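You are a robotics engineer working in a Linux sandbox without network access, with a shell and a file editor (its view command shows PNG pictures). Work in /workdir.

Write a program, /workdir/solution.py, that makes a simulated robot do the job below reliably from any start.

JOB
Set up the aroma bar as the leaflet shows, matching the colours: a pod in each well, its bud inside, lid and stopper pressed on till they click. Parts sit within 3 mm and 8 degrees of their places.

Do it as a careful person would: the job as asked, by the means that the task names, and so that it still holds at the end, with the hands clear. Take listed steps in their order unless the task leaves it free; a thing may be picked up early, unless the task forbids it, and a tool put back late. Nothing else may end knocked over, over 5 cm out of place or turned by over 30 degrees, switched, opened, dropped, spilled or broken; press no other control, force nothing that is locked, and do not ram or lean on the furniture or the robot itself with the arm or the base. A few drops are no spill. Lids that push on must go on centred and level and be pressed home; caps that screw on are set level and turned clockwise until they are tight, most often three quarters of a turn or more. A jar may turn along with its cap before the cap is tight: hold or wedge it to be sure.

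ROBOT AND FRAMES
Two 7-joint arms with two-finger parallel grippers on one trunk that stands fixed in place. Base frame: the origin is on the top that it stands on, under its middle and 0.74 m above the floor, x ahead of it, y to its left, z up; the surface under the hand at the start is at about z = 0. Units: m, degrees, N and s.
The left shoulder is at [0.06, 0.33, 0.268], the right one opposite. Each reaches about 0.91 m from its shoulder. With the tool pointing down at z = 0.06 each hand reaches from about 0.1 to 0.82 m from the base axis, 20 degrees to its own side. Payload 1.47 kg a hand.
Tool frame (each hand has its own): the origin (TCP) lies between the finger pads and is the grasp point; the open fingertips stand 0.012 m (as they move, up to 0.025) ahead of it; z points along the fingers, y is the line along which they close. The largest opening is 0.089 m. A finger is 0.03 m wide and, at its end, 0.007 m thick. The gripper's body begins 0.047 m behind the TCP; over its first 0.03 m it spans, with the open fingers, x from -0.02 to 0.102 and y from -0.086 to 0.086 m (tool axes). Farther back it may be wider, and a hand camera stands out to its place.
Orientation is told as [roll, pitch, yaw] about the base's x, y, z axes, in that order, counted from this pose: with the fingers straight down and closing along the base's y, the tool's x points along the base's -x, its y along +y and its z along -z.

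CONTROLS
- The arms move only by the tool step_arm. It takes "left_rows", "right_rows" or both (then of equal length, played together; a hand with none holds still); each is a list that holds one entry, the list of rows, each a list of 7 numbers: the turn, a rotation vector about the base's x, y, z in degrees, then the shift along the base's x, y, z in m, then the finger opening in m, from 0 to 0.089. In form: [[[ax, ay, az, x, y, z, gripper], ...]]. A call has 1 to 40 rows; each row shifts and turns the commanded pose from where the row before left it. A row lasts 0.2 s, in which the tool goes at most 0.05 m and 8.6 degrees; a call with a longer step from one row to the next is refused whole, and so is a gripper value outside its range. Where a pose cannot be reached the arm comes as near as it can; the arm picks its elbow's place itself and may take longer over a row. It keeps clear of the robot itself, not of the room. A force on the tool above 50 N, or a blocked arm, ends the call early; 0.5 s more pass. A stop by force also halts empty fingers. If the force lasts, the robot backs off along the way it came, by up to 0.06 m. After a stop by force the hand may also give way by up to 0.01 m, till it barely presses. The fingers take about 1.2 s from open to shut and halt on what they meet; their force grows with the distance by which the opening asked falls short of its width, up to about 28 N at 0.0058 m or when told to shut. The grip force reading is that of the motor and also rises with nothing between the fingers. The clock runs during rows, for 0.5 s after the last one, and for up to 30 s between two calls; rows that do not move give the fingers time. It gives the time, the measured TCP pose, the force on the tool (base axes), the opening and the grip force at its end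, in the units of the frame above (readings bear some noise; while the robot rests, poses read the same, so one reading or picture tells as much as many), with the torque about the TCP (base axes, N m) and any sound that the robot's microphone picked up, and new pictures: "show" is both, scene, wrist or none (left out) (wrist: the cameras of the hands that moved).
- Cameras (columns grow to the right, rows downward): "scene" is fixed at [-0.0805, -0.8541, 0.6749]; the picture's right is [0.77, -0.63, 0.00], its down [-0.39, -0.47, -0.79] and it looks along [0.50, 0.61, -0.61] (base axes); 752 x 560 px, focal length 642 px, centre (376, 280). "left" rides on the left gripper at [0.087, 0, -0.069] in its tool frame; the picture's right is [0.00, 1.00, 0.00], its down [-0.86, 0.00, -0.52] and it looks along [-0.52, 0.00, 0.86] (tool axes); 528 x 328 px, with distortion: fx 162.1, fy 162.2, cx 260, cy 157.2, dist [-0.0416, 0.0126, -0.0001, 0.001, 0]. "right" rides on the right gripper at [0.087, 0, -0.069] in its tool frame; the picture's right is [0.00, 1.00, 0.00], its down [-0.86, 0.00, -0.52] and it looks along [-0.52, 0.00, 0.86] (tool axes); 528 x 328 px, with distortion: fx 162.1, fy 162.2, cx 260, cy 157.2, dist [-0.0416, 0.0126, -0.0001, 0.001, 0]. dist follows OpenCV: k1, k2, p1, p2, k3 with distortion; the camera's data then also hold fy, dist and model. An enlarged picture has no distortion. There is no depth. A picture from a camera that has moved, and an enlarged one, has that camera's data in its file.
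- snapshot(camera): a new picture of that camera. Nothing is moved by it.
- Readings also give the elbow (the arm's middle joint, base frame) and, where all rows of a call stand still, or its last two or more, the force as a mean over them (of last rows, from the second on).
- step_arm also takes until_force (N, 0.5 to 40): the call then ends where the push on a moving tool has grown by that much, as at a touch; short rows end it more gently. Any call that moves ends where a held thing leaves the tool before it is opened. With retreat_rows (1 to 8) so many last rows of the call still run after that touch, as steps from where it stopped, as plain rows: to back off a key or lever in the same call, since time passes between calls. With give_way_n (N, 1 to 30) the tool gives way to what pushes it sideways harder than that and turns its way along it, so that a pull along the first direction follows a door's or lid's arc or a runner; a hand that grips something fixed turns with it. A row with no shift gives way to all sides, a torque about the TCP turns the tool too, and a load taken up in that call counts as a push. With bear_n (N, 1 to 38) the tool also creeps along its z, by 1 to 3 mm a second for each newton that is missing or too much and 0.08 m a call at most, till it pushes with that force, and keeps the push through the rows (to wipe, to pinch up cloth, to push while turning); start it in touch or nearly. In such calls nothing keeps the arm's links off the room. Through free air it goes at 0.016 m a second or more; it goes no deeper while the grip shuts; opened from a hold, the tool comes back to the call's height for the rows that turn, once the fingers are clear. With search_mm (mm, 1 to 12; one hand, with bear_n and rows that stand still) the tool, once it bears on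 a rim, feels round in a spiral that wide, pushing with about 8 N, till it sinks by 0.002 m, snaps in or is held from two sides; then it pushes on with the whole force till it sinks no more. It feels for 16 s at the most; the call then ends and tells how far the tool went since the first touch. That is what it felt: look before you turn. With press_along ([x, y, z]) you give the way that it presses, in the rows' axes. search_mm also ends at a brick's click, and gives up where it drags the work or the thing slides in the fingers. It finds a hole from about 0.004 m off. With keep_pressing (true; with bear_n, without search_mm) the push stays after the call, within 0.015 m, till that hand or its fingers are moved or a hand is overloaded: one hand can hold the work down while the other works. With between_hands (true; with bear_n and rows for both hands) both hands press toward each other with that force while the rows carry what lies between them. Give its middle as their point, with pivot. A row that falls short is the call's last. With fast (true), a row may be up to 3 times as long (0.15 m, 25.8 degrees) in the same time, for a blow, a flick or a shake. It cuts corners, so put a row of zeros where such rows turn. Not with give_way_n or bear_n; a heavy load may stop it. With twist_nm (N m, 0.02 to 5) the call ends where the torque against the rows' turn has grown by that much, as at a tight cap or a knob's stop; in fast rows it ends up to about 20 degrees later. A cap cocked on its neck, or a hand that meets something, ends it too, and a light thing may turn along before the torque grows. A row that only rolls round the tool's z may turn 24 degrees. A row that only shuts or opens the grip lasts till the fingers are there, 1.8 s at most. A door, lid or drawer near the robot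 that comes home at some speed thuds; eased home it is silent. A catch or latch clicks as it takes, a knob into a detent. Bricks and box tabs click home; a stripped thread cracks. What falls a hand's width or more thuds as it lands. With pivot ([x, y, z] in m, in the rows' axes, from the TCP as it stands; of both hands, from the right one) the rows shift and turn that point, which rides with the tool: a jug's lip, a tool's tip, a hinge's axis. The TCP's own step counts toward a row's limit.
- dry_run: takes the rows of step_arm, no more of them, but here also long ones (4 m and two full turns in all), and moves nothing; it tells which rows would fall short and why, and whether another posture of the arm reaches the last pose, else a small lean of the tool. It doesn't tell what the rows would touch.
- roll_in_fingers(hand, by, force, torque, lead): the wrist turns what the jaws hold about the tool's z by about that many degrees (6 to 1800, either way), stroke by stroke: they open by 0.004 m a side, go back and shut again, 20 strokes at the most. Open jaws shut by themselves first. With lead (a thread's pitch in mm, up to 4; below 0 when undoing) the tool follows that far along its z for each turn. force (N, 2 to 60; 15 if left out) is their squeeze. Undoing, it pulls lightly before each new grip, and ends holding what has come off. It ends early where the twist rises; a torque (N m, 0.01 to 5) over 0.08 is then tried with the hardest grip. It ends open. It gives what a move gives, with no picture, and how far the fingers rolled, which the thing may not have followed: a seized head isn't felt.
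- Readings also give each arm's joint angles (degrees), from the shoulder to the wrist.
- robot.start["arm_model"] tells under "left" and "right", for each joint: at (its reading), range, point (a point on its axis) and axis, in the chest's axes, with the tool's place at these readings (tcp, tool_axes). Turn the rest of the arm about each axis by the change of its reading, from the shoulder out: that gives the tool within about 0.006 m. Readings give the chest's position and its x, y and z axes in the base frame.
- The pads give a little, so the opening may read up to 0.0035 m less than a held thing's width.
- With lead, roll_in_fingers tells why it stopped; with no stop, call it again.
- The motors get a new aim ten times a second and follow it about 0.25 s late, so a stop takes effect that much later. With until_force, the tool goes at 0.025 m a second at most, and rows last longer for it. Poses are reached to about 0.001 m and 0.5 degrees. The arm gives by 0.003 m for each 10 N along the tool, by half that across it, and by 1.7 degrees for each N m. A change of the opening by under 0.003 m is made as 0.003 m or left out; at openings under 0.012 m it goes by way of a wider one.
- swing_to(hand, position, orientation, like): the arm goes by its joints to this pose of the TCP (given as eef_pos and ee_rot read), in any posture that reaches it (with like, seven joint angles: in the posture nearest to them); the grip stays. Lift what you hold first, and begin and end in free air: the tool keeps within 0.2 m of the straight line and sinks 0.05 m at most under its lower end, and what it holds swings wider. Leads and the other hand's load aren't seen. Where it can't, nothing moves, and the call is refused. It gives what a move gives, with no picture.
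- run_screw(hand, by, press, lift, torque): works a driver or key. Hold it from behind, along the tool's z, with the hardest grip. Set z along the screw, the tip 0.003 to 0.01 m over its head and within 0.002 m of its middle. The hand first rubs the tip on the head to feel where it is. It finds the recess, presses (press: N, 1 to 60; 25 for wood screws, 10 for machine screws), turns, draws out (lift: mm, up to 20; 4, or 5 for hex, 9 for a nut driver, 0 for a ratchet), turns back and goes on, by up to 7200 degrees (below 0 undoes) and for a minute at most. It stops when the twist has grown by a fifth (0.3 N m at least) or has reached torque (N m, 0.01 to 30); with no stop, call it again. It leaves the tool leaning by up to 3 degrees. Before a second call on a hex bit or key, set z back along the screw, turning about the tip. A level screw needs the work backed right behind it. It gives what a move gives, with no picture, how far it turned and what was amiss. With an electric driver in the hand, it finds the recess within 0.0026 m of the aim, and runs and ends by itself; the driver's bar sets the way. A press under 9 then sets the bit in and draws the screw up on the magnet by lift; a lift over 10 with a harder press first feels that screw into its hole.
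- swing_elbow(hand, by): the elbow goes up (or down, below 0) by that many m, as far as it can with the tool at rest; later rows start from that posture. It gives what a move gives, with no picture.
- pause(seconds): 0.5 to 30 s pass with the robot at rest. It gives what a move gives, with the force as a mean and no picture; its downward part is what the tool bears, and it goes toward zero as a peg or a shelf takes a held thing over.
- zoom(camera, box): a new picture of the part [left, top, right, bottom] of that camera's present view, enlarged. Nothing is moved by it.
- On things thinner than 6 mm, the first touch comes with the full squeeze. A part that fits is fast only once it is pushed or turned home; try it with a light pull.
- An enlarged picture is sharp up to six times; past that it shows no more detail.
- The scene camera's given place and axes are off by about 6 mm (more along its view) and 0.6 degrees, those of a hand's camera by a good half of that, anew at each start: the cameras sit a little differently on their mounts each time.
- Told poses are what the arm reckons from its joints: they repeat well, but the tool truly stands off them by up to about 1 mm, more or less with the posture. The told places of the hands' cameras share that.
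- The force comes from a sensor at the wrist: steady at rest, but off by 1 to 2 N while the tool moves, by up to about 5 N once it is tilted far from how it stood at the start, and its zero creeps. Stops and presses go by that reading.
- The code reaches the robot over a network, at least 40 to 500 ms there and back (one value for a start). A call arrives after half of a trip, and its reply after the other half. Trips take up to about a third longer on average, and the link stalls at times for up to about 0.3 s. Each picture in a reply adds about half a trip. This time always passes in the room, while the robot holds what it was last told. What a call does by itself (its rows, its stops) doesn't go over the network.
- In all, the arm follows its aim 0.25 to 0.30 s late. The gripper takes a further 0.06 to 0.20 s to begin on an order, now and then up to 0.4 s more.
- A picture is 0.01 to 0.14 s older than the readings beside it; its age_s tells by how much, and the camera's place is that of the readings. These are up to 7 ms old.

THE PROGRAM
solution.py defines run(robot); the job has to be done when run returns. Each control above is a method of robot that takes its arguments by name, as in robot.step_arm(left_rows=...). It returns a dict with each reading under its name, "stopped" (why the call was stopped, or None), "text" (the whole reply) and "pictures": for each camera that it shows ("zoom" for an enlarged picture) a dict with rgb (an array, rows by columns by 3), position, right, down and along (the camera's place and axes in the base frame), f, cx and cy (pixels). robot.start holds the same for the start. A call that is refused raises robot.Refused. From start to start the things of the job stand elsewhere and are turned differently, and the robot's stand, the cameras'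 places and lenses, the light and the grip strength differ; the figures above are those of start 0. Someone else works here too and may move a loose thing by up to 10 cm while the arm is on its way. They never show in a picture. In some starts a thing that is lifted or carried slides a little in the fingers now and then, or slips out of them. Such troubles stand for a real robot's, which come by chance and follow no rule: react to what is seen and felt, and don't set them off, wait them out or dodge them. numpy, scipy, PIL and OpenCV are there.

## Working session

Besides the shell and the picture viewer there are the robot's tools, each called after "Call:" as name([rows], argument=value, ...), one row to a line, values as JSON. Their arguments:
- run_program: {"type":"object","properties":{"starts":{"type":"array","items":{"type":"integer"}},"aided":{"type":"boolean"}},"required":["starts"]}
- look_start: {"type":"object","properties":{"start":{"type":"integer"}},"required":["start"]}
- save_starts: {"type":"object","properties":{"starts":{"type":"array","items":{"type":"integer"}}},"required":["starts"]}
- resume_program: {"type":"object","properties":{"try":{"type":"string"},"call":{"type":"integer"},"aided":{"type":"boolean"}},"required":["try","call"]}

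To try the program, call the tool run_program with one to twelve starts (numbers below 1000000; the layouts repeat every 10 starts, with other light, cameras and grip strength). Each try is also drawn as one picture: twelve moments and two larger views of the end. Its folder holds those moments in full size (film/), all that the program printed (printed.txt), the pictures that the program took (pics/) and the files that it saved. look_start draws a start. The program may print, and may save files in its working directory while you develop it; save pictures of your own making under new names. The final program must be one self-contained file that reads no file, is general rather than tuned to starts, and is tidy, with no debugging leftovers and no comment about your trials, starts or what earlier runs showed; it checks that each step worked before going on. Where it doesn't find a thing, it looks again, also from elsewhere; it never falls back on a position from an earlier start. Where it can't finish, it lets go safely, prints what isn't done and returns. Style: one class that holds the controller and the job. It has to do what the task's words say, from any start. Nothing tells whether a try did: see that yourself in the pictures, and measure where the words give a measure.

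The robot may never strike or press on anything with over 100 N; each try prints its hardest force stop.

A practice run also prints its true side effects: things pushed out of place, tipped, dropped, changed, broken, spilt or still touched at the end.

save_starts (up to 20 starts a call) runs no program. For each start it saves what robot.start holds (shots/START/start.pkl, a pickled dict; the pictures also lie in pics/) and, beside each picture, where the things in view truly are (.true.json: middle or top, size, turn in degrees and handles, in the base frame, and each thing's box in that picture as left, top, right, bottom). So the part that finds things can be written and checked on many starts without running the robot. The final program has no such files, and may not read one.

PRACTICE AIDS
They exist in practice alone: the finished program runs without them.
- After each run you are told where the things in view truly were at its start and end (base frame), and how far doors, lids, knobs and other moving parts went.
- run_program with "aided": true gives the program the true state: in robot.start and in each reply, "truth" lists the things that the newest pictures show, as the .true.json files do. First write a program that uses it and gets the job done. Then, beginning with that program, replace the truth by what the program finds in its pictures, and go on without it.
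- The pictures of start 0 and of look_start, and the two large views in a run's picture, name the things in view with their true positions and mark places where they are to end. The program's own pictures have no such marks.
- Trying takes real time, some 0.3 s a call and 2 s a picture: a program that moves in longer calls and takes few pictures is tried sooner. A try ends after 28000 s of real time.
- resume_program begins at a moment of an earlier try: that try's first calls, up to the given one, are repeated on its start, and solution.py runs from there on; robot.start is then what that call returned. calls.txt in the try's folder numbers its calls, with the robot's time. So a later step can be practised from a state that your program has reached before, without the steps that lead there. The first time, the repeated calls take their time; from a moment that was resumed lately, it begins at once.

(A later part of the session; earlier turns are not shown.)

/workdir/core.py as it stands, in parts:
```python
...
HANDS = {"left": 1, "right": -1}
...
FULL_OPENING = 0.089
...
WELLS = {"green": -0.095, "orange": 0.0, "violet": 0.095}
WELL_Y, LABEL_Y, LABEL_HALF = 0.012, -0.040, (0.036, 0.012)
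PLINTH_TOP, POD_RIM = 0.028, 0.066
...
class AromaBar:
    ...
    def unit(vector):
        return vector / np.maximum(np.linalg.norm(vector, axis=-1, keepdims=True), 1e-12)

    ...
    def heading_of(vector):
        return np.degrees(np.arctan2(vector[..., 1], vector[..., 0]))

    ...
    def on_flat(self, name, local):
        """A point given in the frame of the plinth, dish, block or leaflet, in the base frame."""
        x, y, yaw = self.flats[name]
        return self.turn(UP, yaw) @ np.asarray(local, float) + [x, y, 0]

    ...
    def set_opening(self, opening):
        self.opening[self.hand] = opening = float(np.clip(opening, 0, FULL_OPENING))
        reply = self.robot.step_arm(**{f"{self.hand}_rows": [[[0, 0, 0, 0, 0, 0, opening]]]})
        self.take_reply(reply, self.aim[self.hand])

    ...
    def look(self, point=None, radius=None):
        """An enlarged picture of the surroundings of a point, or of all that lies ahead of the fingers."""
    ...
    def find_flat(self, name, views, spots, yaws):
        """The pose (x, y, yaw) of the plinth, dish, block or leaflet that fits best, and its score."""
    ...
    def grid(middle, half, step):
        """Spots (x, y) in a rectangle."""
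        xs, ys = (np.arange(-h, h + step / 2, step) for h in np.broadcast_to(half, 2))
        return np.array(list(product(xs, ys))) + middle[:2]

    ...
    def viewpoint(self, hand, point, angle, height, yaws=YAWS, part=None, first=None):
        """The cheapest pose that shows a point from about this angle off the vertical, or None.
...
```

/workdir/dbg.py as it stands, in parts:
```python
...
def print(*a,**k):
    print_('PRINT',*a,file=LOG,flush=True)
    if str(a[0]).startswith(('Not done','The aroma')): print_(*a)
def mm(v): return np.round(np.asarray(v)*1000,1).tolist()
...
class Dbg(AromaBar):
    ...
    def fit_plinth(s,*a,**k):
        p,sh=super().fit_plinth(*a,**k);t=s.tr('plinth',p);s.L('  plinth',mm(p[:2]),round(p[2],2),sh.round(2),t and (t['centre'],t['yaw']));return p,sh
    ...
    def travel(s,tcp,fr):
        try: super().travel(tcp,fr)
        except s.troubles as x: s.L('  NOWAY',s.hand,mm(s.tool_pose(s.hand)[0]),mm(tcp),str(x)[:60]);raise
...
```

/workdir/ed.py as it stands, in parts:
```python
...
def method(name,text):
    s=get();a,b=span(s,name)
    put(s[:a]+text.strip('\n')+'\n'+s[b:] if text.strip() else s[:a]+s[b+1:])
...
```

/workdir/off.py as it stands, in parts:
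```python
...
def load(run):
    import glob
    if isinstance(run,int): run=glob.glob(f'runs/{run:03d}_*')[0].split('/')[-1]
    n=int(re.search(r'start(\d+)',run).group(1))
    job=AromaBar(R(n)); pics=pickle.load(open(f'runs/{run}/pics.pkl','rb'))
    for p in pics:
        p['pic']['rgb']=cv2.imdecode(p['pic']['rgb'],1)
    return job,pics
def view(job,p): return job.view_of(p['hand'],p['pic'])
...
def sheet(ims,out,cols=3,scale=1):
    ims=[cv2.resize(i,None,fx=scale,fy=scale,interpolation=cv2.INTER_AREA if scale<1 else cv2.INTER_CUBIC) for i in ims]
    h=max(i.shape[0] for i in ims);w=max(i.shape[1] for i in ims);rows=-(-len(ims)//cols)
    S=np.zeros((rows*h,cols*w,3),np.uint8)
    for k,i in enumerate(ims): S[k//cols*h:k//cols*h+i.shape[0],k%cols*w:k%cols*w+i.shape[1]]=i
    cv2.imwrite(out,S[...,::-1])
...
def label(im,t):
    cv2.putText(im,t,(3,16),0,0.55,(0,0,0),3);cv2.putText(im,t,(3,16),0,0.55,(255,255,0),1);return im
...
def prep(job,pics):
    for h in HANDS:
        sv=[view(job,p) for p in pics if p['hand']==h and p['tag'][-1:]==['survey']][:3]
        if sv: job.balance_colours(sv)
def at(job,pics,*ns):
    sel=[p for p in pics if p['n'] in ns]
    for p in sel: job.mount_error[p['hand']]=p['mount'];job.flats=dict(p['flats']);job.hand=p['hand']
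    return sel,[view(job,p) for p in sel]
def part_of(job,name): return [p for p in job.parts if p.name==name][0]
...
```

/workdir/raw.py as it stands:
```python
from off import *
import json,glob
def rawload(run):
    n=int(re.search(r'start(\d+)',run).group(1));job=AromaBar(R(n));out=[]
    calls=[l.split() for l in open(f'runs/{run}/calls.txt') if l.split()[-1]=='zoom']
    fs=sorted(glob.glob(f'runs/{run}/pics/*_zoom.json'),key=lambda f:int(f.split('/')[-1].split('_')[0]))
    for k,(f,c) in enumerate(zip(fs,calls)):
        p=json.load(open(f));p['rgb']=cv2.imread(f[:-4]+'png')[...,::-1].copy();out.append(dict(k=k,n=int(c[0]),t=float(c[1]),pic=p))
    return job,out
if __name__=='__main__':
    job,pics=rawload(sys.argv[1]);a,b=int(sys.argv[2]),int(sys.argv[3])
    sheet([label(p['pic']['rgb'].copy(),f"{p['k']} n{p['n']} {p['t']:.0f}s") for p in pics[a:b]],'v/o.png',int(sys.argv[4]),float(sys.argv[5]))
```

View /workdir/v/o.png

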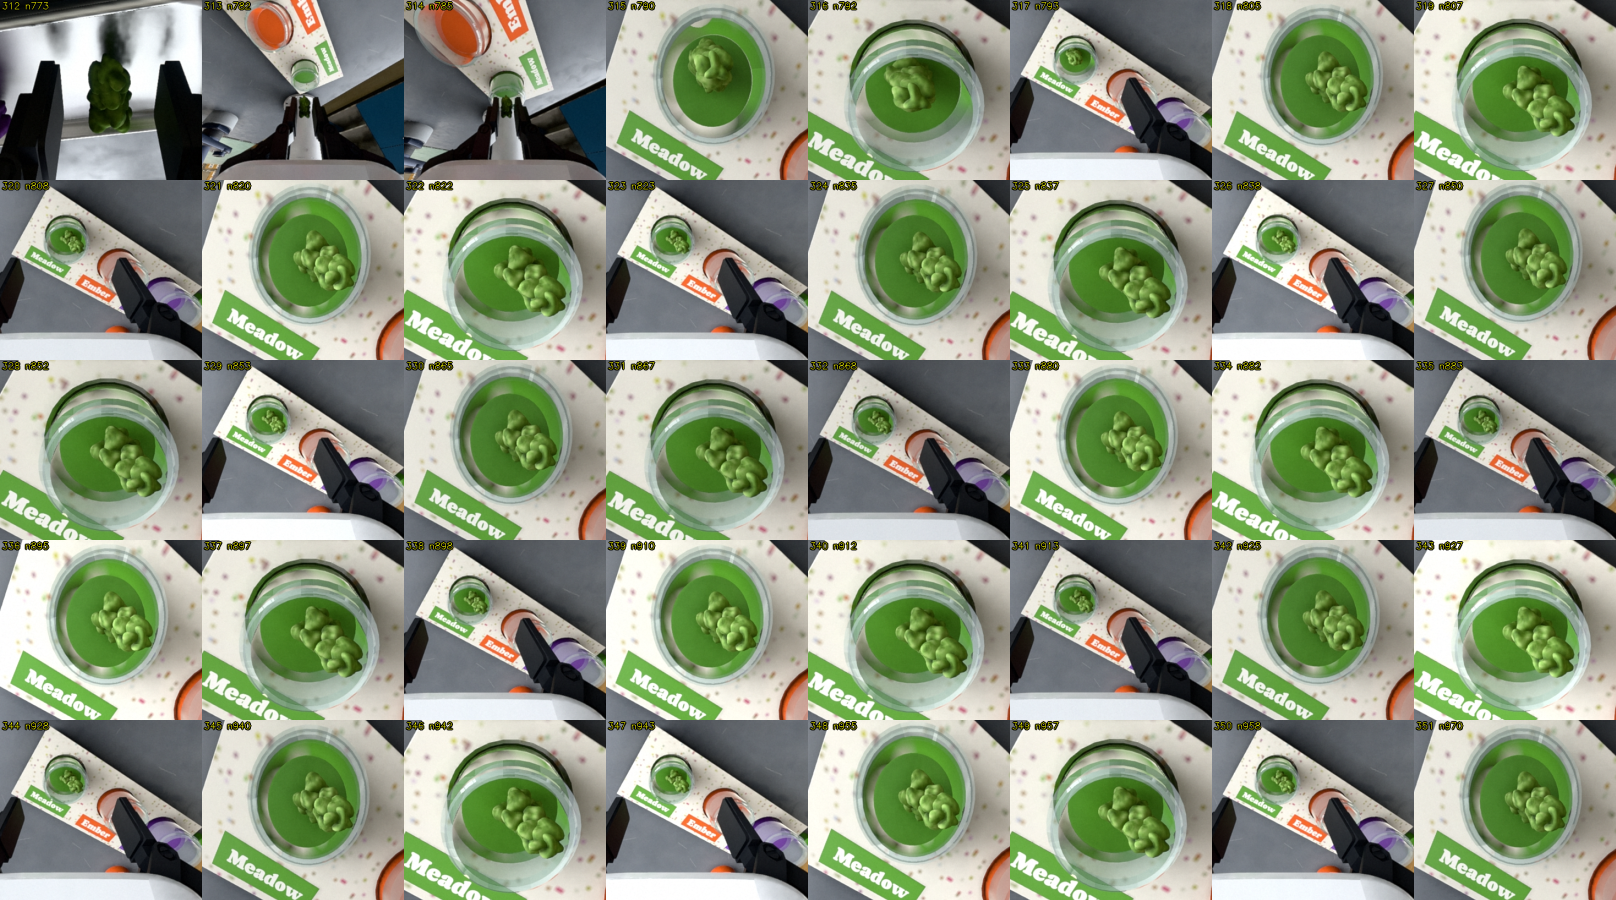

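```bash
cd /workdir && grep -v "plinth \[" runs/038_start71/log.txt | grep -vE "sv \w+ (lid|stopper|pod)" | awk '/INSTALLED violet pod/{f=1} f' | cut -c1-210 | head -48; echo; grep -E "locate green bud" runs/038_start7[348]/log.txt | cut -c1-170 | awk 'NR%3==2'
```

```text
[178 249s] INSTALLED violet pod cpu 2.1
[182 253s] locate green bud [463.2, 176.1, 14.0] tilt 90 hd 177 sc 0.71 | err [0.2, -0.9, -0.0] true tilt 60 yaw -178.0
PRINT The green bud: no hand can get hold of it.
[186 264s] locate green bud [463.3, 175.5, 14.0] tilt 90 hd 173 sc 0.74 | err [0.3, -1.5, -0.0] true tilt 60 yaw -178.0
PRINT The green bud: no hand can get hold of it.
[190 276s] locate green bud [464.2, 176.7, 14.0] tilt 90 hd 1 sc 0.75 | err [1.2, -0.3, -0.0] true tilt 60 yaw -178.0
PRINT The green bud: no hand can get hold of it.
[226 327s] survey cpu 8.8 {'plinth': [0.269, 0.283, 42.75], 'leaflet': [0.496, 0.073, -136.3], 'block': [0.314, 0.021, 44.55], 'dish': [0.484, 0.187, 45.45]} [[0.84, 0.23], [0.24, -0.38]]
    sv green bud [464.2, 176.7, 14.0] tilt 90 hd 1 sc 0.75 | err [1.2, -0.3, -0.0] true tilt 60 yaw -178.0
    sv orange bud [524.8, 228.3, 14.0] tilt 90 hd 127 sc 0.93 | err [-0.2, 1.3, -0.0] true tilt 0 yaw -43.0
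    sv violet bud [501.4, 212.2, 14.0] tilt 90 hd 107 sc 0.90 | err [-0.6, 3.2, -0.0] true tilt 0 yaw -71.0
[233 339s] locate green bud [463.8, 176.6, 14.0] tilt 90 hd 3 sc 0.75 | err [0.8, -0.4, -0.0] true tilt 60 yaw -178.0
[233 339s]   take left cost 5.1 tilt 37 -> 23 spot [-2.5, 0.0, 24.7] goal [191.6, 227.2, 74.5] [15.0, 38.0, 0.0, 97.0, 10.0, 80.0, -168.0]
[238 347s]   lastlook bud 0.75 [-0.8, -0.1, -0.0]
[241 353s]   lastlook bud 0.75 [-0.4, 0.0, -0.0]
  [242] STOP stopped in row 1 (left hand): the held thing left the tool; the commanded pose is now the measured o [([0.4763, 0.1773, 0.0352], 0.0219, 4.5), ([0.2041, -0.725, 0.3802], 0.0136, 0.1)]
[247 362s]   held [-2.6, -0.0, 24.6] ('true', [-1.5, 0.6, 26.1], 60) cmd 0.021 0.0213 1.2
[252 372s]   letgo ('true', [-1.3, 0.3, 25.3], 76) [-2.6, -0.0, 24.6]
[259 381s]   budtop green bud [1.4, 4.9, 51.0] ([-0.4, 3.9, 1.0], 60, [0.029, 0.059])
[259 381s] locate green bud [192.8, 232.9, 37.0] tilt 0 hd 0 sc 0.00 | err [1.8, 0.9, -7.0] true tilt 60 yaw -92.0
[259 381s] INSTALLED green bud cpu 35.6
[264 388s] locate orange bud [524.3, 227.8, 14.0] tilt 90 hd 134 sc 0.80 | err [-0.7, 0.8, -0.0] true tilt 0 yaw -43.0
PRINT The orange bud: no hand can get hold of it.
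[268 398s] locate orange bud [524.3, 227.8, 14.0] tilt 90 hd 135 sc 0.81 | err [-0.7, 0.8, -0.0] true tilt 0 yaw -43.0
PRINT The orange bud: no hand can get hold of it.
[272 410s] locate orange bud [524.3, 227.9, 14.0] tilt 90 hd 136 sc 0.84 | err [-0.7, 0.9, -0.0] true tilt 0 yaw -43.0
PRINT The orange bud: no hand can get hold of it.
[308 463s] survey cpu 8.6 {'plinth': [0.27, 0.284, 42.5], 'leaflet': [0.496, 0.074, -136.35], 'block': [0.313, 0.02, 44.2], 'dish': [0.483, 0.186, 45.55]} [[0.84, 0.23], [0.24, -0.38]]
    sv orange bud [524.3, 227.9, 14.0] tilt 90 hd 136 sc 0.84 | err [-0.7, 0.9, -0.0] true tilt 0 yaw -43.0
    sv violet bud [501.7, 211.5, 14.0] tilt 90 hd 102 sc 0.91 | err [-0.3, 2.5, -0.0] true tilt 0 yaw -71.0
[315 479s] locate orange bud [524.0, 228.1, 14.0] tilt 90 hd -44 sc 0.84 | err [-1.0, 1.1, -0.0] true tilt 0 yaw -43.0
PRINT The orange bud: no hand can get hold of it.
[319 491s] locate orange bud [524.1, 227.9, 14.0] tilt 90 hd 136 sc 0.84 | err [-0.9, 0.9, 0.0] true tilt 0 yaw -43.0
PRINT The orange bud: no hand can get hold of it.
[323 502s] locate orange bud [524.0, 228.2, 14.0] tilt 90 hd 136 sc 0.84 | err [-1.0, 1.2, -0.0] true tilt 0 yaw -43.0
PRINT The orange bud: no hand can get hold of it.
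[359 553s] survey cpu 8.4 {'plinth': [0.269, 0.284, 42.5], 'leaflet': [0.499, 0.077, -136.35], 'block': [0.314, 0.022, 45.25], 'dish': [0.484, 0.187, 44.85]} [[0.84, 0.23], [0.24, -0.37]]
    sv orange bud [524.0, 228.2, 14.0] tilt 90 hd 136 sc 0.84 | err [-1.0, 1.2, -0.0] true tilt 0 yaw -43.0
    sv violet bud [501.4, 212.2, 14.0] tilt 90 hd 100 sc 0.90 | err [-0.6, 3.2, -0.0] true tilt 0 yaw -71.0
[366 569s] locate orange bud [524.2, 228.2, 14.0] tilt 90 hd 136 sc 0.84 | err [-0.8, 1.2, -0.0] true tilt 0 yaw -43.0
PRINT The orange bud: no hand can get hold of it.
[370 582s] locate orange bud [524.1, 228.2, 14.0] tilt 90 hd -44 sc 0.83 | err [-0.9, 1.2, -0.0] true tilt 0 yaw -43.0
PRINT The orange bud: no hand can get hold of it.
[370 582s] FAILED orange bud cpu 85.5
[374 594s] locate violet bud [501.2, 210.6, 14.0] tilt 90 hd 109 sc 0.86 | err [-0.8, 1.6, -0.0] true tilt 0 yaw -71.0
PRINT The violet bud: no hand can get hold of it.
[378 607s] locate violet bud [501.3, 210.6, 14.0] tilt 90 hd 109 sc 0.86 | err [-0.7, 1.6, -0.0] true tilt 0 yaw -71.0
PRINT The violet bud: no hand can get hold of it.

runs/038_start73/log.txt:[314 462s] locate green bud [242.5, -247.4, 38.0] tilt 90 hd -0 sc 0.75 | err [-1.5, 1.6, 0.0] true tilt 60 yaw 6.0
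runs/038_start73/log.txt:[426 660s] locate green bud [242.6, -247.3, 38.0] tilt 90 hd -1 sc 0.75 | err [-1.4, 1.7, -0.0] true tilt 60 yaw 6.0
runs/038_start73/log.txt:[476 767s] locate green bud [242.7, -247.1, 38.0] tilt 90 hd 178 sc 0.75 | err [-1.3, 1.9, -0.0] true tilt 60 yaw 6.0
runs/038_start74/log.txt:[391 603s] locate green bud [250.8, 387.3, 10.0] tilt 90 hd -7 sc 0.54 | err [-82.2, 372.3, -4.0] true tilt 0 yaw 40.0
runs/038_start74/log.txt:[454 735s] locate green bud [247.9, 387.4, 10.0] tilt 90 hd 165 sc 0.55 | err [-85.1, 372.4, -4.0] true tilt 0 yaw 40.0
runs/038_start78/log.txt:[153 231s] locate green bud [316.3, 34.7, 14.0] tilt 90 hd 30 sc 0.79 | err [-0.7, -0.3, 0.0] true tilt 0 yaw 33.0
runs/038_start78/log.txt:[290 462s] locate green bud [416.3, 14.0, 10.0] tilt 90 hd 32 sc 0.76 | err [0.3, 0.0, 0.0] true tilt 0 yaw -143.0
runs/038_start78/log.txt:[341 560s] locate green bud [416.2, 14.7, 10.0] tilt 90 hd 37 sc 0.76 | err [0.2, 0.7, 0.0] true tilt 0 yaw -143.0
```

```bash
cd /workdir && cat t_dbg.py; cat ed.py; sed -n 1,200p mock.py
```

```text
from t_vp import *
def show(j):
    old=j.best_choice
    def bc(hand,stages,*a,**k):
        out=[]
        for tcps,frames,op,wo in stages:
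            q,st=j.postures(hand,tcps,frames);g=parts_gap(j,hand,q,tcps,frames,j.hand_balls(op),wo)
            out.append(''.join('-' if not np.isfinite(st[i]) else (min(g,key=lambda k:g[k][i]).replace('lthings','T').replace('lother','O').replace('lrobot','R')[0] if min(v[i] for v in g.values())<0 else '.') for i in range(len(q))))
        print(hand,round(j.tilt_of(-frames[0][:,2])),mm(tcps[0]),out);return old(hand,stages,*a,**k)
    j.best_choice=bc
def until(seed,name):
    j=make(seed);core.print=lambda *a:None;j.prepare();j.survey()
    for p in j.parts:
        if p.name==name: j.locate(p);return j,p
        j.install(p)
if __name__=='__main__':
    j,p=until(int(sys.argv[1]),sys.argv[2]);print(p.pose,j.flats,j.clutter,[(q.name,mm(q.pose.centre)) for q in j.parts if not q.placed]);show(j)
    if len(sys.argv)>3: j.plan_to_table(p)
    else: j.plan_to_seat(p,p.pose)
import re
def get(): return open('core.py').read()
def put(s): open('core.py','w').write(s)
def span(s,name):
    m=re.search(r'(    @staticmethod\n)?    def %s\('%name,s); assert m,name
    e=re.search(r'\n\n(    def |    @|    # -----|\ndef )',s[m.end():])
    return m.start(),m.end()+e.start()+1
def method(name,text):
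    s=get();a,b=span(s,name)
    put(s[:a]+text.strip('\n')+'\n'+s[b:] if text.strip() else s[:a]+s[b+1:])
def after(name,text):
    s=get();a,b=span(s,name);put(s[:b]+'\n'+text.strip('\n')+'\n'+s[b:])
def rep(a,b,n=1):
    s=get();assert s.count(a)==n,(s.count(a),a);put(s.replace(a,b))
import sys, re, ast, copy, traceback
from off import *
def layout(n):
    L=open(f'runs/027_start{50+n}/log.txt').read().split('survey cpu')[1].split('\n')
    m=re.search(r'(\{.*\}) (\[.*\])',L[0]);flats={k:np.array(v) for k,v in ast.literal_eval(m[1]).items()};cl=[np.array(c) for c in ast.literal_eval(m[2])]
    parts={}
    for l in L[1:13]:
        m=re.search(r'sv (\w+ \w+) (\[.*?\]).*err (\[.*?\]) true tilt (\d+) yaw (\S+)',l)
        c=(np.array(eval(m[2]))-eval(m[3]))/1000;y=np.radians(float(m[5]))
        ax=np.array([np.cos(y),np.sin(y),0]) if 'bud' in m[1] or 45<int(m[4])<135 else UP*(1 if int(m[4])<45 else -1)
        parts[m[1]]=Record(centre=c,axis=ax,score=0.8)
    return flats,cl,parts
class MR:
    class Refused(Exception): pass
    def __init__(s,n): s.start=R(n).start;s.n=0;s.ev=[]
    def reply(s,h,tcp,fr,q,w=None,text=''):
        s.n+=1
        r={f'{h}_eef_pos':tcp,f'{h}_ee_rot':Rotation.from_matrix(fr@TOOL_DOWN).as_euler('xyz',degrees=True),f'{h}_joint angles':q,'stopped':None,'text':text}
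        if w is not None: r[f'{h}_width']=w
        return r
    def step_arm(s,**k):
        h='left' if 'left_rows' in k else 'right';rows=np.array(k[h+'_rows'][0]);j=s.job
        tcp,fr=j.tool_pose(h);new=tcp+rows[:,3:6].sum(0);q,st=j.postures(h,new[None],fr[None])
        _,_,t,_=j.chain(h,q);text=''
        if np.linalg.norm(t[0]-new)>0.002 or ((q[0]<j.arms[h].range[:,0])|(q[0]>j.arms[h].range[:,1]))[:6].any(): text='out of reach';s.ev.append(f'SHORT {h} {mm(new)}');new=tcp;q=j.joints(h)[None]
        w=rows[-1,6]
        if j.gripping: w=max(w,2*j.gripping.shape.radius)
        return s.reply(h,new,fr,q[0],w,text)
    def swing_to(s,hand,position,orientation,like):
        return s.reply(hand,np.array(position),Rotation.from_euler('xyz',orientation,degrees=True).as_matrix()@TOOL_DOWN,np.array(like))
    def pause(s,**k): return {}
class Mock(AromaBar):
    gripping=None;verbose=False
    def note(s,*a):
        s.robot.ev.append(' '.join(map(str,a)))
    def look(s,point=None,radius=None): return Record(hand=s.hand,point=point,radius=radius)
    def balance_colours(s,v): pass
    def map_flats(s,v): s.flats.update({k:s.W[0][k] for k in('plinth','leaflet')})
    def find_flat(s,name,*a): return s.W[0][name],1
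    def blobs(s,views,layer,*a): return [Record(centre=np.append(c,0.03),votes=3) for c in s.W[1]] if layer=='green' else []
    def fit_plinth(s,views,pose,**k): return s.W[0]['plinth'],np.full(len(views),0.8)
    def sightings(s,p,views):
        t=s.W[2][p.name]
        return [Record(centre=t.centre.copy(),axis=UP if p.kind in CLICKING else t.axis,score=0.7)] if any(v.point is None or s.apart(v.point,t.centre)<v.radius for v in views) else []
    def find_part(s,p,views):
        t=s.W[2][p.name];return Record(centre=t.centre.copy(),axis=t.axis,seated=False) if s.apart(views[0].point,t.centre)<0.03 else None
    def pose_at_seat(s,p,v):
        t=s.W[2][p.name]
        if np.linalg.norm(t.centre-s.seat_of(p).centre)<0.004: return Record(centre=t.centre.copy(),axis=t.axis,seated=True)
    def bud_in_pod(s,p,v):
        t=s.W[2][p.name]
        if s.apart(t.centre,s.seat_of(p).centre)<0.02: return Record(centre=t.centre.copy(),axis=UP,seated=t.axis[2]<0.7)
    def track_plinth(s): return False
    def last_look(s,p,pose):
        if np.linalg.norm(s.W[2][p.name].centre-pose.centre)>0.005: raise RuntimeError('moved')
    def holds(s,p): return True
    def take(s,p,m):
        s.cur=p;t=s.tilt_of(-m.poses[0][1][:,2])
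        if t>5 or m.cost>8: s.note(f'take {p.name} {m.hand} tilt {t:.0f} cost {m.cost:.1f}')
        super().take(p,m)
    def close_firmly(s,p): s.gripping=p;s.set_opening(2*p.shape.radius-0.012);return True
    def close_gently(s): s.gripping=s.cur;s.set_opening(BUD_GRIP);return True
    def lower(s,t): s.shift(t)
    def push(s,f,r):
        if f>20: s.clicked=True
    def let_go(s):
        p=s.held.part;s.gripping=None;super().let_go();t=Record(centre=p.pose.centre.copy(),axis=p.pose.axis.copy(),score=0.8)
        if p.kind=='bud':
            if s.apart(t.centre,s.seat_of(p).centre)<0.02:
                t.centre=s.seat_of(p).centre
                if s.rng.random()<s.pstand: t.axis=UP;t.centre=t.centre+[*s.rng.uniform(-0.009,0.009,2),0.009];s.note('stands',p.name)
            else: t.axis=s.unit(t.axis*[1,1,0]+[1e-3,0,0]);t.centre[2]=0.01
        s.W[2][p.name]=t
    def topple(s,p):
        super().topple(p);t=s.W[2][p.name];t.centre=s.seat_of(p).centre;t.axis=np.array([1.,0,0]);s.note('take topple',s.hand,round(s.tilt_of(-s.tool_pose(s.hand)[1][:,2])))
    def set_on_table(s,sp): s.note('table',s.held.part.name,mm(sp[0][:2]) if sp else None);super().set_on_table(sp)
    def survey(s,sought=None):
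        if sought: s.note('survey')
        super().survey(sought)
    def travel(s,tcp,fr):
        try: super().travel(tcp,fr)
        except RuntimeError as x:
            s.note('noway',s.hand,mm(s.tool_pose(s.hand)[0]),'->',mm(tcp));s.lastfail=(s.hand,dict(s.state),tcp,fr,copy.deepcopy((s.held,s.opening)))
            if s.stop: raise SystemError('noway')
            raise
    def inspect(s,p,*a,**k):
        v=super().inspect(p,*a,**k)
        if not v: s.note('noview',p.name,mm(p.pose.centre),a[:2])
        return v
    def empty_hand(s):
        s.nbad=getattr(s,'nbad',0)+1
        if s.nbad>3: raise SystemError('too many')
        super().empty_hand()
    stop=False;pstand=0
def make(seed):
    n=seed%10;rng=np.random.default_rng(seed);flats,cl,parts=layout(n)
    r=MR(n);j=r.job=Mock(r);j.rng=rng
    if seed//10%2:
        for k,f in flats.items(): f[1]*=-1;f[2]=180-f[2]
        for c in cl: c[1]*=-1
        for p in parts.values(): p.centre[1]*=-1;p.axis=p.axis*[1,-1,1]
    if seed>=20:
        j.flats=dict(flats);j.clutter=cl
        for p in j.parts: p.pose=parts[p.name]
        for p in j.parts:
            if p.kind=='bud': continue
            for _ in range(30):
                a=rng.uniform(0,7);c=p.pose.centre+rng.uniform(0.02,0.1)*np.array([np.cos(a),np.sin(a),0])
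                if j.distance(np.append(c[:2],0.008),j.solids(p)+j.robot_solids())>p.shape.radius+0.025 and 0.12<np.hypot(*c[:2])<0.82 and c[0]>-0.02 and min(j.apart(c,a.point[0]) for a in j.arms.values())>0.13:
                    p.pose.centre=c;break
            if seed>=100 and rng.random()<0.2:
                a=rng.uniform(0,7)
                p.pose.axis=np.array([np.cos(a),np.sin(a),0]) if p.kind=='pod' and rng.random()<0.5 else -UP
                p.pose.centre[2]=j.rest_height(p,p.pose.axis)
        for p in j.parts: p.pose=None
        j.flats={};j.clutter=[]
    if seed>=100: j.pstand=0.25
    j.W=(flats,cl,parts);return j
def one(seed):
    j=make(seed);t=time.process_time()
    core.print=lambda *a:j.note('PRINT',*a)
    try: j.run()
    except SystemError as x: j.note('ABORT')
    except Exception: j.note(traceback.format_exc()[-600:])
    ev=[e for e in j.robot.ev if 'is set up' not in e and (V or not e.startswith(('take','table','stands')))]
    return f"{seed}: {'ok' if all(p.placed for p in j.parts) else 'FAIL'} n={j.robot.n} cpu={time.process_time()-t:.0f} "+' | '.join(ev[:40 if V else 6])
V='-v' in sys.argv
if __name__=='__main__':
    from multiprocessing import Pool
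    seeds=eval(sys.argv[1])
    with Pool(2) as P:
        for o in P.imap(one,seeds): print(o,flush=True)
```

```bash
cd /workdir && export OMP_NUM_THREADS=1 OPENBLAS_NUM_THREADS=1 && cat > t1.py <<'E'
from off import *
ims=[]
for run,name,n in (('038_start72','violet bud',255),('038_start74','green bud',302),('038_start77','violet stopper',587),('038_start73','violet stopper',699),('038_start75','orange stopper',455),('038_start70','green pod',62)):
    job,pics=load(run);prep(job,pics);p=part_of(job,name)
    sel=[q for q in pics if q['n']>n and 'locate' in q['tag'][-1]][:4]
    for q in sel: ims.append(label(q['pic']['rgb'].copy(),f"{run[-2:]} {q['n']}"))
sheet(ims,'v/o.png',4,0.75)
E
python3 t1.py
```

```text
(no output)
```

View /workdir/v/o.png

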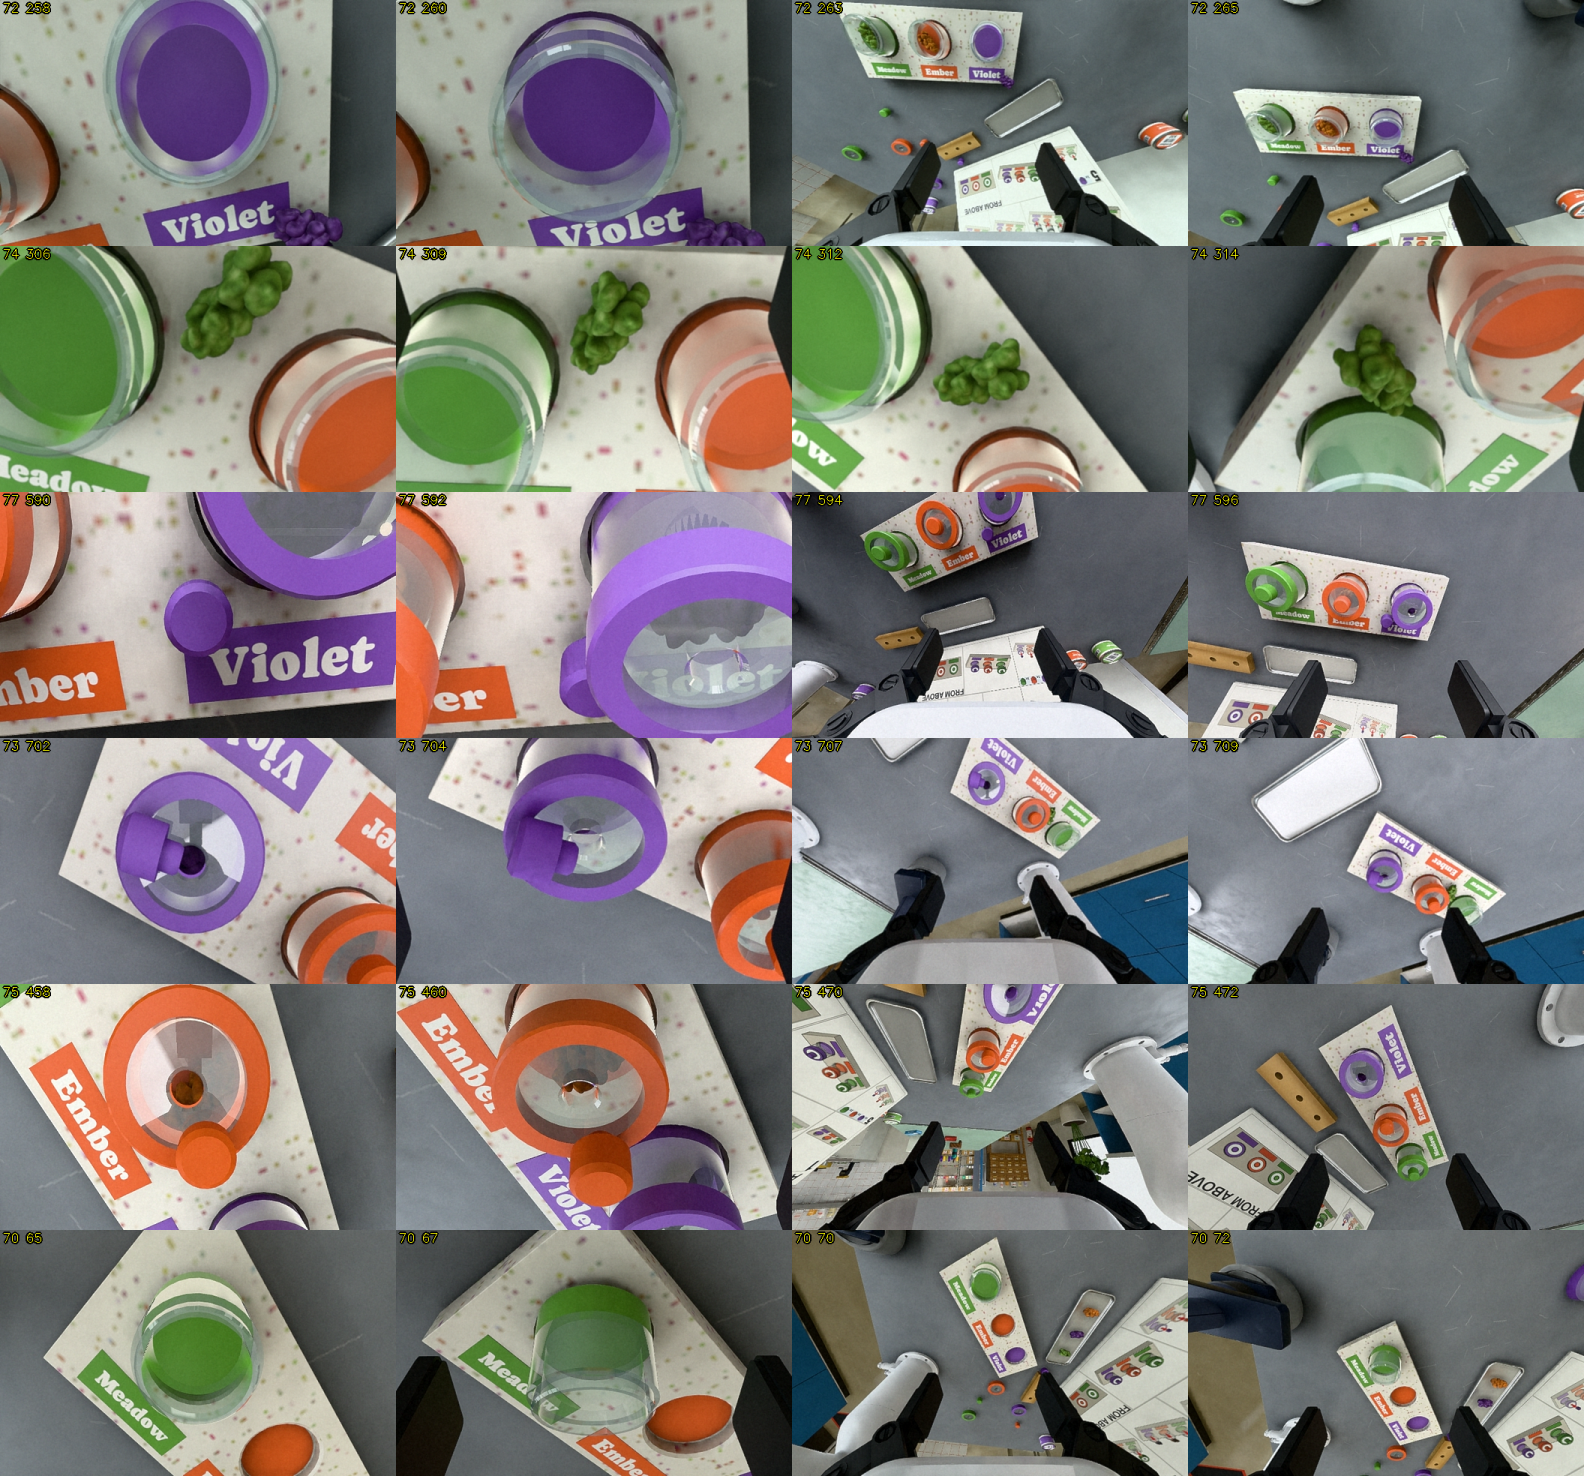

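```bash
cd /workdir && export OMP_NUM_THREADS=1 OPENBLAS_NUM_THREADS=1 && python3 - <<'E'
from ed import *
method('calibrate','''
    def fit_mount(self, views):
        """Fits the plinth and the working hand's camera mounting to views; tells whether all of them agree.

        Each view on its own shows the plinth shifted by the camera's offset, which gives a first guess.
        """
        old = self.flats["plinth"]
        self.mount_error[self.hand] = error = np.zeros(6)
        rough, _ = self.find_flat("plinth", views[-1:], self.grid(old, 0.12, 0.01), old[2] + np.arange(-40, 41, 5))
        seen = np.array([self.find_flat("plinth", [view], self.grid(rough, 0.03, 0.01), rough[2:])[0] for view in views])
        slopes = np.array([view.axes[:2, :2] for view in views])
        slope, miss = np.vstack(slopes.mean(0) - slopes), (seen - seen.mean(0))[:, :2].ravel()
        error[:2] = np.linalg.solve(slope.T @ slope + 0.1 * np.eye(2), slope.T @ miss)
        pose, shares = self.fit_plinth(views, seen.mean(0) + [*slopes.mean(0) @ error[:2], 0], calibrate=True)
        self.flats["plinth"] = pose if shares.min() > 0.45 else rough
        return shares.min() > 0.45

    def calibrate(self):
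        """Finds how the working hand's camera sits on its mount, from views of the plinth from all sides."""
        if self.hand in self.calibrated:
            return
        self.set_opening(FULL_OPENING)
        for _ in range(3):
            labels = [self.on_flat("plinth", [x, LABEL_Y, PLINTH_TOP]) for x in WELLS.values()]
            outward = self.heading_of(labels[1] - self.arms[self.hand].point[0]) + 180
            views = []
            for turned, height in ((-120, 0.1), (-40, 0.17), (40, 0.09), (120, 0.15)):
                yaws = outward + turned + np.array([0.0, -15, 15, -30, 30])
                choices = (self.viewpoint(self.hand, labels[index], 18, height, yaws) for index in (1, 0, 2))
                if choice := next(filter(None, choices), None):
                    with suppress(*self.troubles):
                        self.travel(*choice.poses[0])
                        views.append(self.look(labels[1], 0.12))
            if len(views) > 1 and self.fit_mount(views):
                break
            self.mount_error[self.hand] = np.zeros(6)
        self.calibrated.add(self.hand)
''')
E
cat > t_cal.py <<'E'
from raw import *
import glob
from multiprocessing import Pool
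def one(r):
    run=r.split('/')[-1];out=[]
    try: job,pics=load(run)
    except Exception: return []
    prep(job,pics);rng=np.random.default_rng(0)
    for h in HANDS:
        sel=[p for p in pics if p['tag'][-1:]==['calibrate'] and p['hand']==h][:4]
        if len(sel)<2: continue
        res=[]
        for k in range(3):
            _,views=at(job,pics,*[p['n'] for p in sel]);e=np.zeros(3) if k==0 else job.unit(rng.normal(size=3))*0.009
            for v in views: v.place=v.place-v.axes@e
            t=time.process_time();ok=job.fit_mount(views)
            sh=job.fit_plinth(views,job.flats['plinth'])[1]
            res.append((ok,round(sh.min(),2),mm(job.mount_error[h][:3]-e)))
        out.append(f"{run} {h} {len(sel)} {time.process_time()-t:.1f}s "+' '.join(f'{int(a)} {b} {c}' for a,b,c in res))
    return out
with Pool(2) as P:
    for o in P.imap(one,sorted(glob.glob('runs/035_*')+glob.glob('runs/038_*')+glob.glob('runs/040_*'))):
        for l in o: print(l)
E
python3 t_cal.py
```

```text
035_start61 left 4 0.4s 1 0.85 [-0.4, -3.0, 6.7] 1 0.85 [-0.4, -2.8, 6.5] 1 0.85 [-0.4, -2.5, 6.5]
035_start62 right 4 0.4s 1 0.91 [1.6, 2.6, 1.5] 1 0.91 [1.6, 2.6, 1.5] 1 0.91 [1.6, 2.7, 1.5]
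035_start63 right 4 0.4s 1 0.93 [2.8, 1.4, -2.8] 1 0.93 [2.7, 1.5, -2.8] 1 0.93 [2.7, 1.6, -2.8]
035_start64 right 4 0.5s 1 0.96 [3.6, -0.6, 3.9] 1 0.96 [3.6, -0.6, 3.9] 1 0.96 [3.5, -0.5, 3.9]
035_start65 left 4 0.4s 1 0.93 [-1.5, -1.6, 4.7] 1 0.93 [-1.6, -1.5, 4.7] 1 0.93 [-1.5, -1.4, 4.7]
035_start65 right 4 0.4s 1 0.96 [-2.1, 3.9, 3.3] 1 0.96 [-2.2, 3.9, 3.3] 1 0.96 [-2.0, 3.9, 3.3]
035_start66 right 4 0.4s 1 0.91 [-2.2, -2.5, -4.7] 1 0.91 [-2.2, -2.5, -4.8] 1 0.91 [-2.2, -2.4, -4.7]
035_start67 left 4 0.4s 1 0.89 [2.3, -4.0, 2.3] 1 0.89 [2.3, -4.0, 2.3] 1 0.89 [2.3, -3.9, 2.3]
035_start68 left 4 0.4s 1 0.96 [-4.5, -2.7, -5.1] 1 0.96 [-4.5, -2.7, -5.1] 1 0.96 [-4.5, -2.6, -5.1]
035_start68 right 4 0.4s 1 0.89 [0.0, 1.9, -4.0] 1 0.89 [-0.1, 1.7, -3.9] 1 0.89 [0.2, 2.1, -4.0]
035_start69 right 4 0.4s 1 0.94 [4.1, -0.5, 0.2] 1 0.94 [4.1, -0.5, 0.1] 1 0.94 [4.1, -0.4, 0.1]
035_start90 right 4 0.4s 1 0.94 [1.0, -2.2, 1.6] 1 0.94 [1.0, -2.1, 1.4] 1 0.94 [1.0, -2.0, 1.4]
038_start70 left 4 0.4s 1 0.96 [-0.5, -0.1, -1.5] 1 0.96 [-0.5, -0.0, -1.6] 1 0.96 [-0.5, 0.1, -1.6]
038_start70 right 4 0.4s 1 0.93 [1.1, -2.0, 5.3] 1 0.92 [1.0, -2.2, 5.3] 1 0.93 [1.2, -1.9, 5.3]
038_start71 left 4 0.4s 1 0.96 [1.8, -1.3, -2.0] 1 0.96 [1.8, -1.2, -2.1] 1 0.96 [1.8, -1.1, -2.0]
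038_start71 right 4 0.4s 1 0.97 [1.4, 4.7, 0.4] 1 0.97 [1.3, 4.7, 0.4] 1 0.97 [1.4, 4.7, 0.4]
038_start72 left 4 0.4s 1 0.89 [1.4, 0.1, -4.4] 1 0.89 [1.3, 0.2, -4.5] 1 0.89 [1.3, 0.3, -4.4]
038_start72 right 4 0.4s 1 0.92 [1.5, -1.8, 7.5] 1 0.92 [1.3, -1.9, 7.5] 1 0.91 [1.7, -1.7, 7.6]
038_start73 left 4 0.4s 1 0.95 [3.8, -3.5, -10.8] 1 0.95 [3.8, -3.5, -10.9] 1 0.95 [3.7, -3.4, -10.8]
038_start73 right 4 0.4s 1 0.94 [1.0, 1.1, -5.8] 1 0.93 [0.9, 1.0, -5.8] 1 0.93 [1.1, 1.2, -5.8]
038_start74 left 4 0.4s 1 0.88 [-0.3, 0.8, -11.7] 1 0.89 [-0.3, 0.9, -11.7] 1 0.89 [-0.2, 1.1, -11.8]
038_start74 right 4 0.4s 1 0.91 [1.9, -2.4, -2.7] 1 0.91 [1.8, -2.5, -2.7] 1 0.91 [2.0, -2.3, -2.7]
038_start75 left 4 0.4s 1 0.91 [-0.8, 0.1, 0.7] 1 0.91 [-0.8, 0.1, 0.6] 1 0.91 [-0.8, 0.2, 0.6]
038_start75 right 4 0.4s 1 0.97 [4.7, 1.6, 8.5] 1 0.97 [4.6, 1.5, 8.5] 1 0.97 [4.7, 1.6, 8.5]
038_start77 left 4 0.4s 1 0.94 [0.1, 3.0, 3.7] 1 0.94 [0.1, 3.0, 3.7] 1 0.94 [0.1, 3.1, 3.7]
038_start77 right 4 0.4s 1 0.86 [3.0, -0.2, 2.6] 1 0.86 [2.8, -0.2, 2.7] 1 0.86 [3.2, -0.1, 2.6]
038_start78 left 4 0.4s 1 0.96 [1.2, -0.6, 4.5] 1 0.96 [1.2, -0.6, 4.4] 1 0.96 [1.2, -0.5, 4.4]
038_start78 right 4 0.4s 1 0.93 [1.6, -1.5, 0.3] 1 0.93 [1.5, -1.7, 0.4] 1 0.93 [1.8, -1.3, 0.3]
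040_start104 right 4 0.4s 1 0.92 [-3.0, -2.1, 0.8] 1 0.92 [-3.1, -2.0, 0.8] 1 0.92 [-3.1, -1.9, 0.8]
040_start108 left 4 0.4s 1 0.95 [2.5, -6.4, 2.1] 1 0.95 [2.5, -6.4, 2.0] 1 0.95 [2.5, -6.3, 2.1]
040_start108 right 4 0.4s 1 0.89 [3.7, 1.0, -1.4] 1 0.89 [3.6, 0.8, -1.4] 1 0.89 [3.9, 1.2, -1.5]
```

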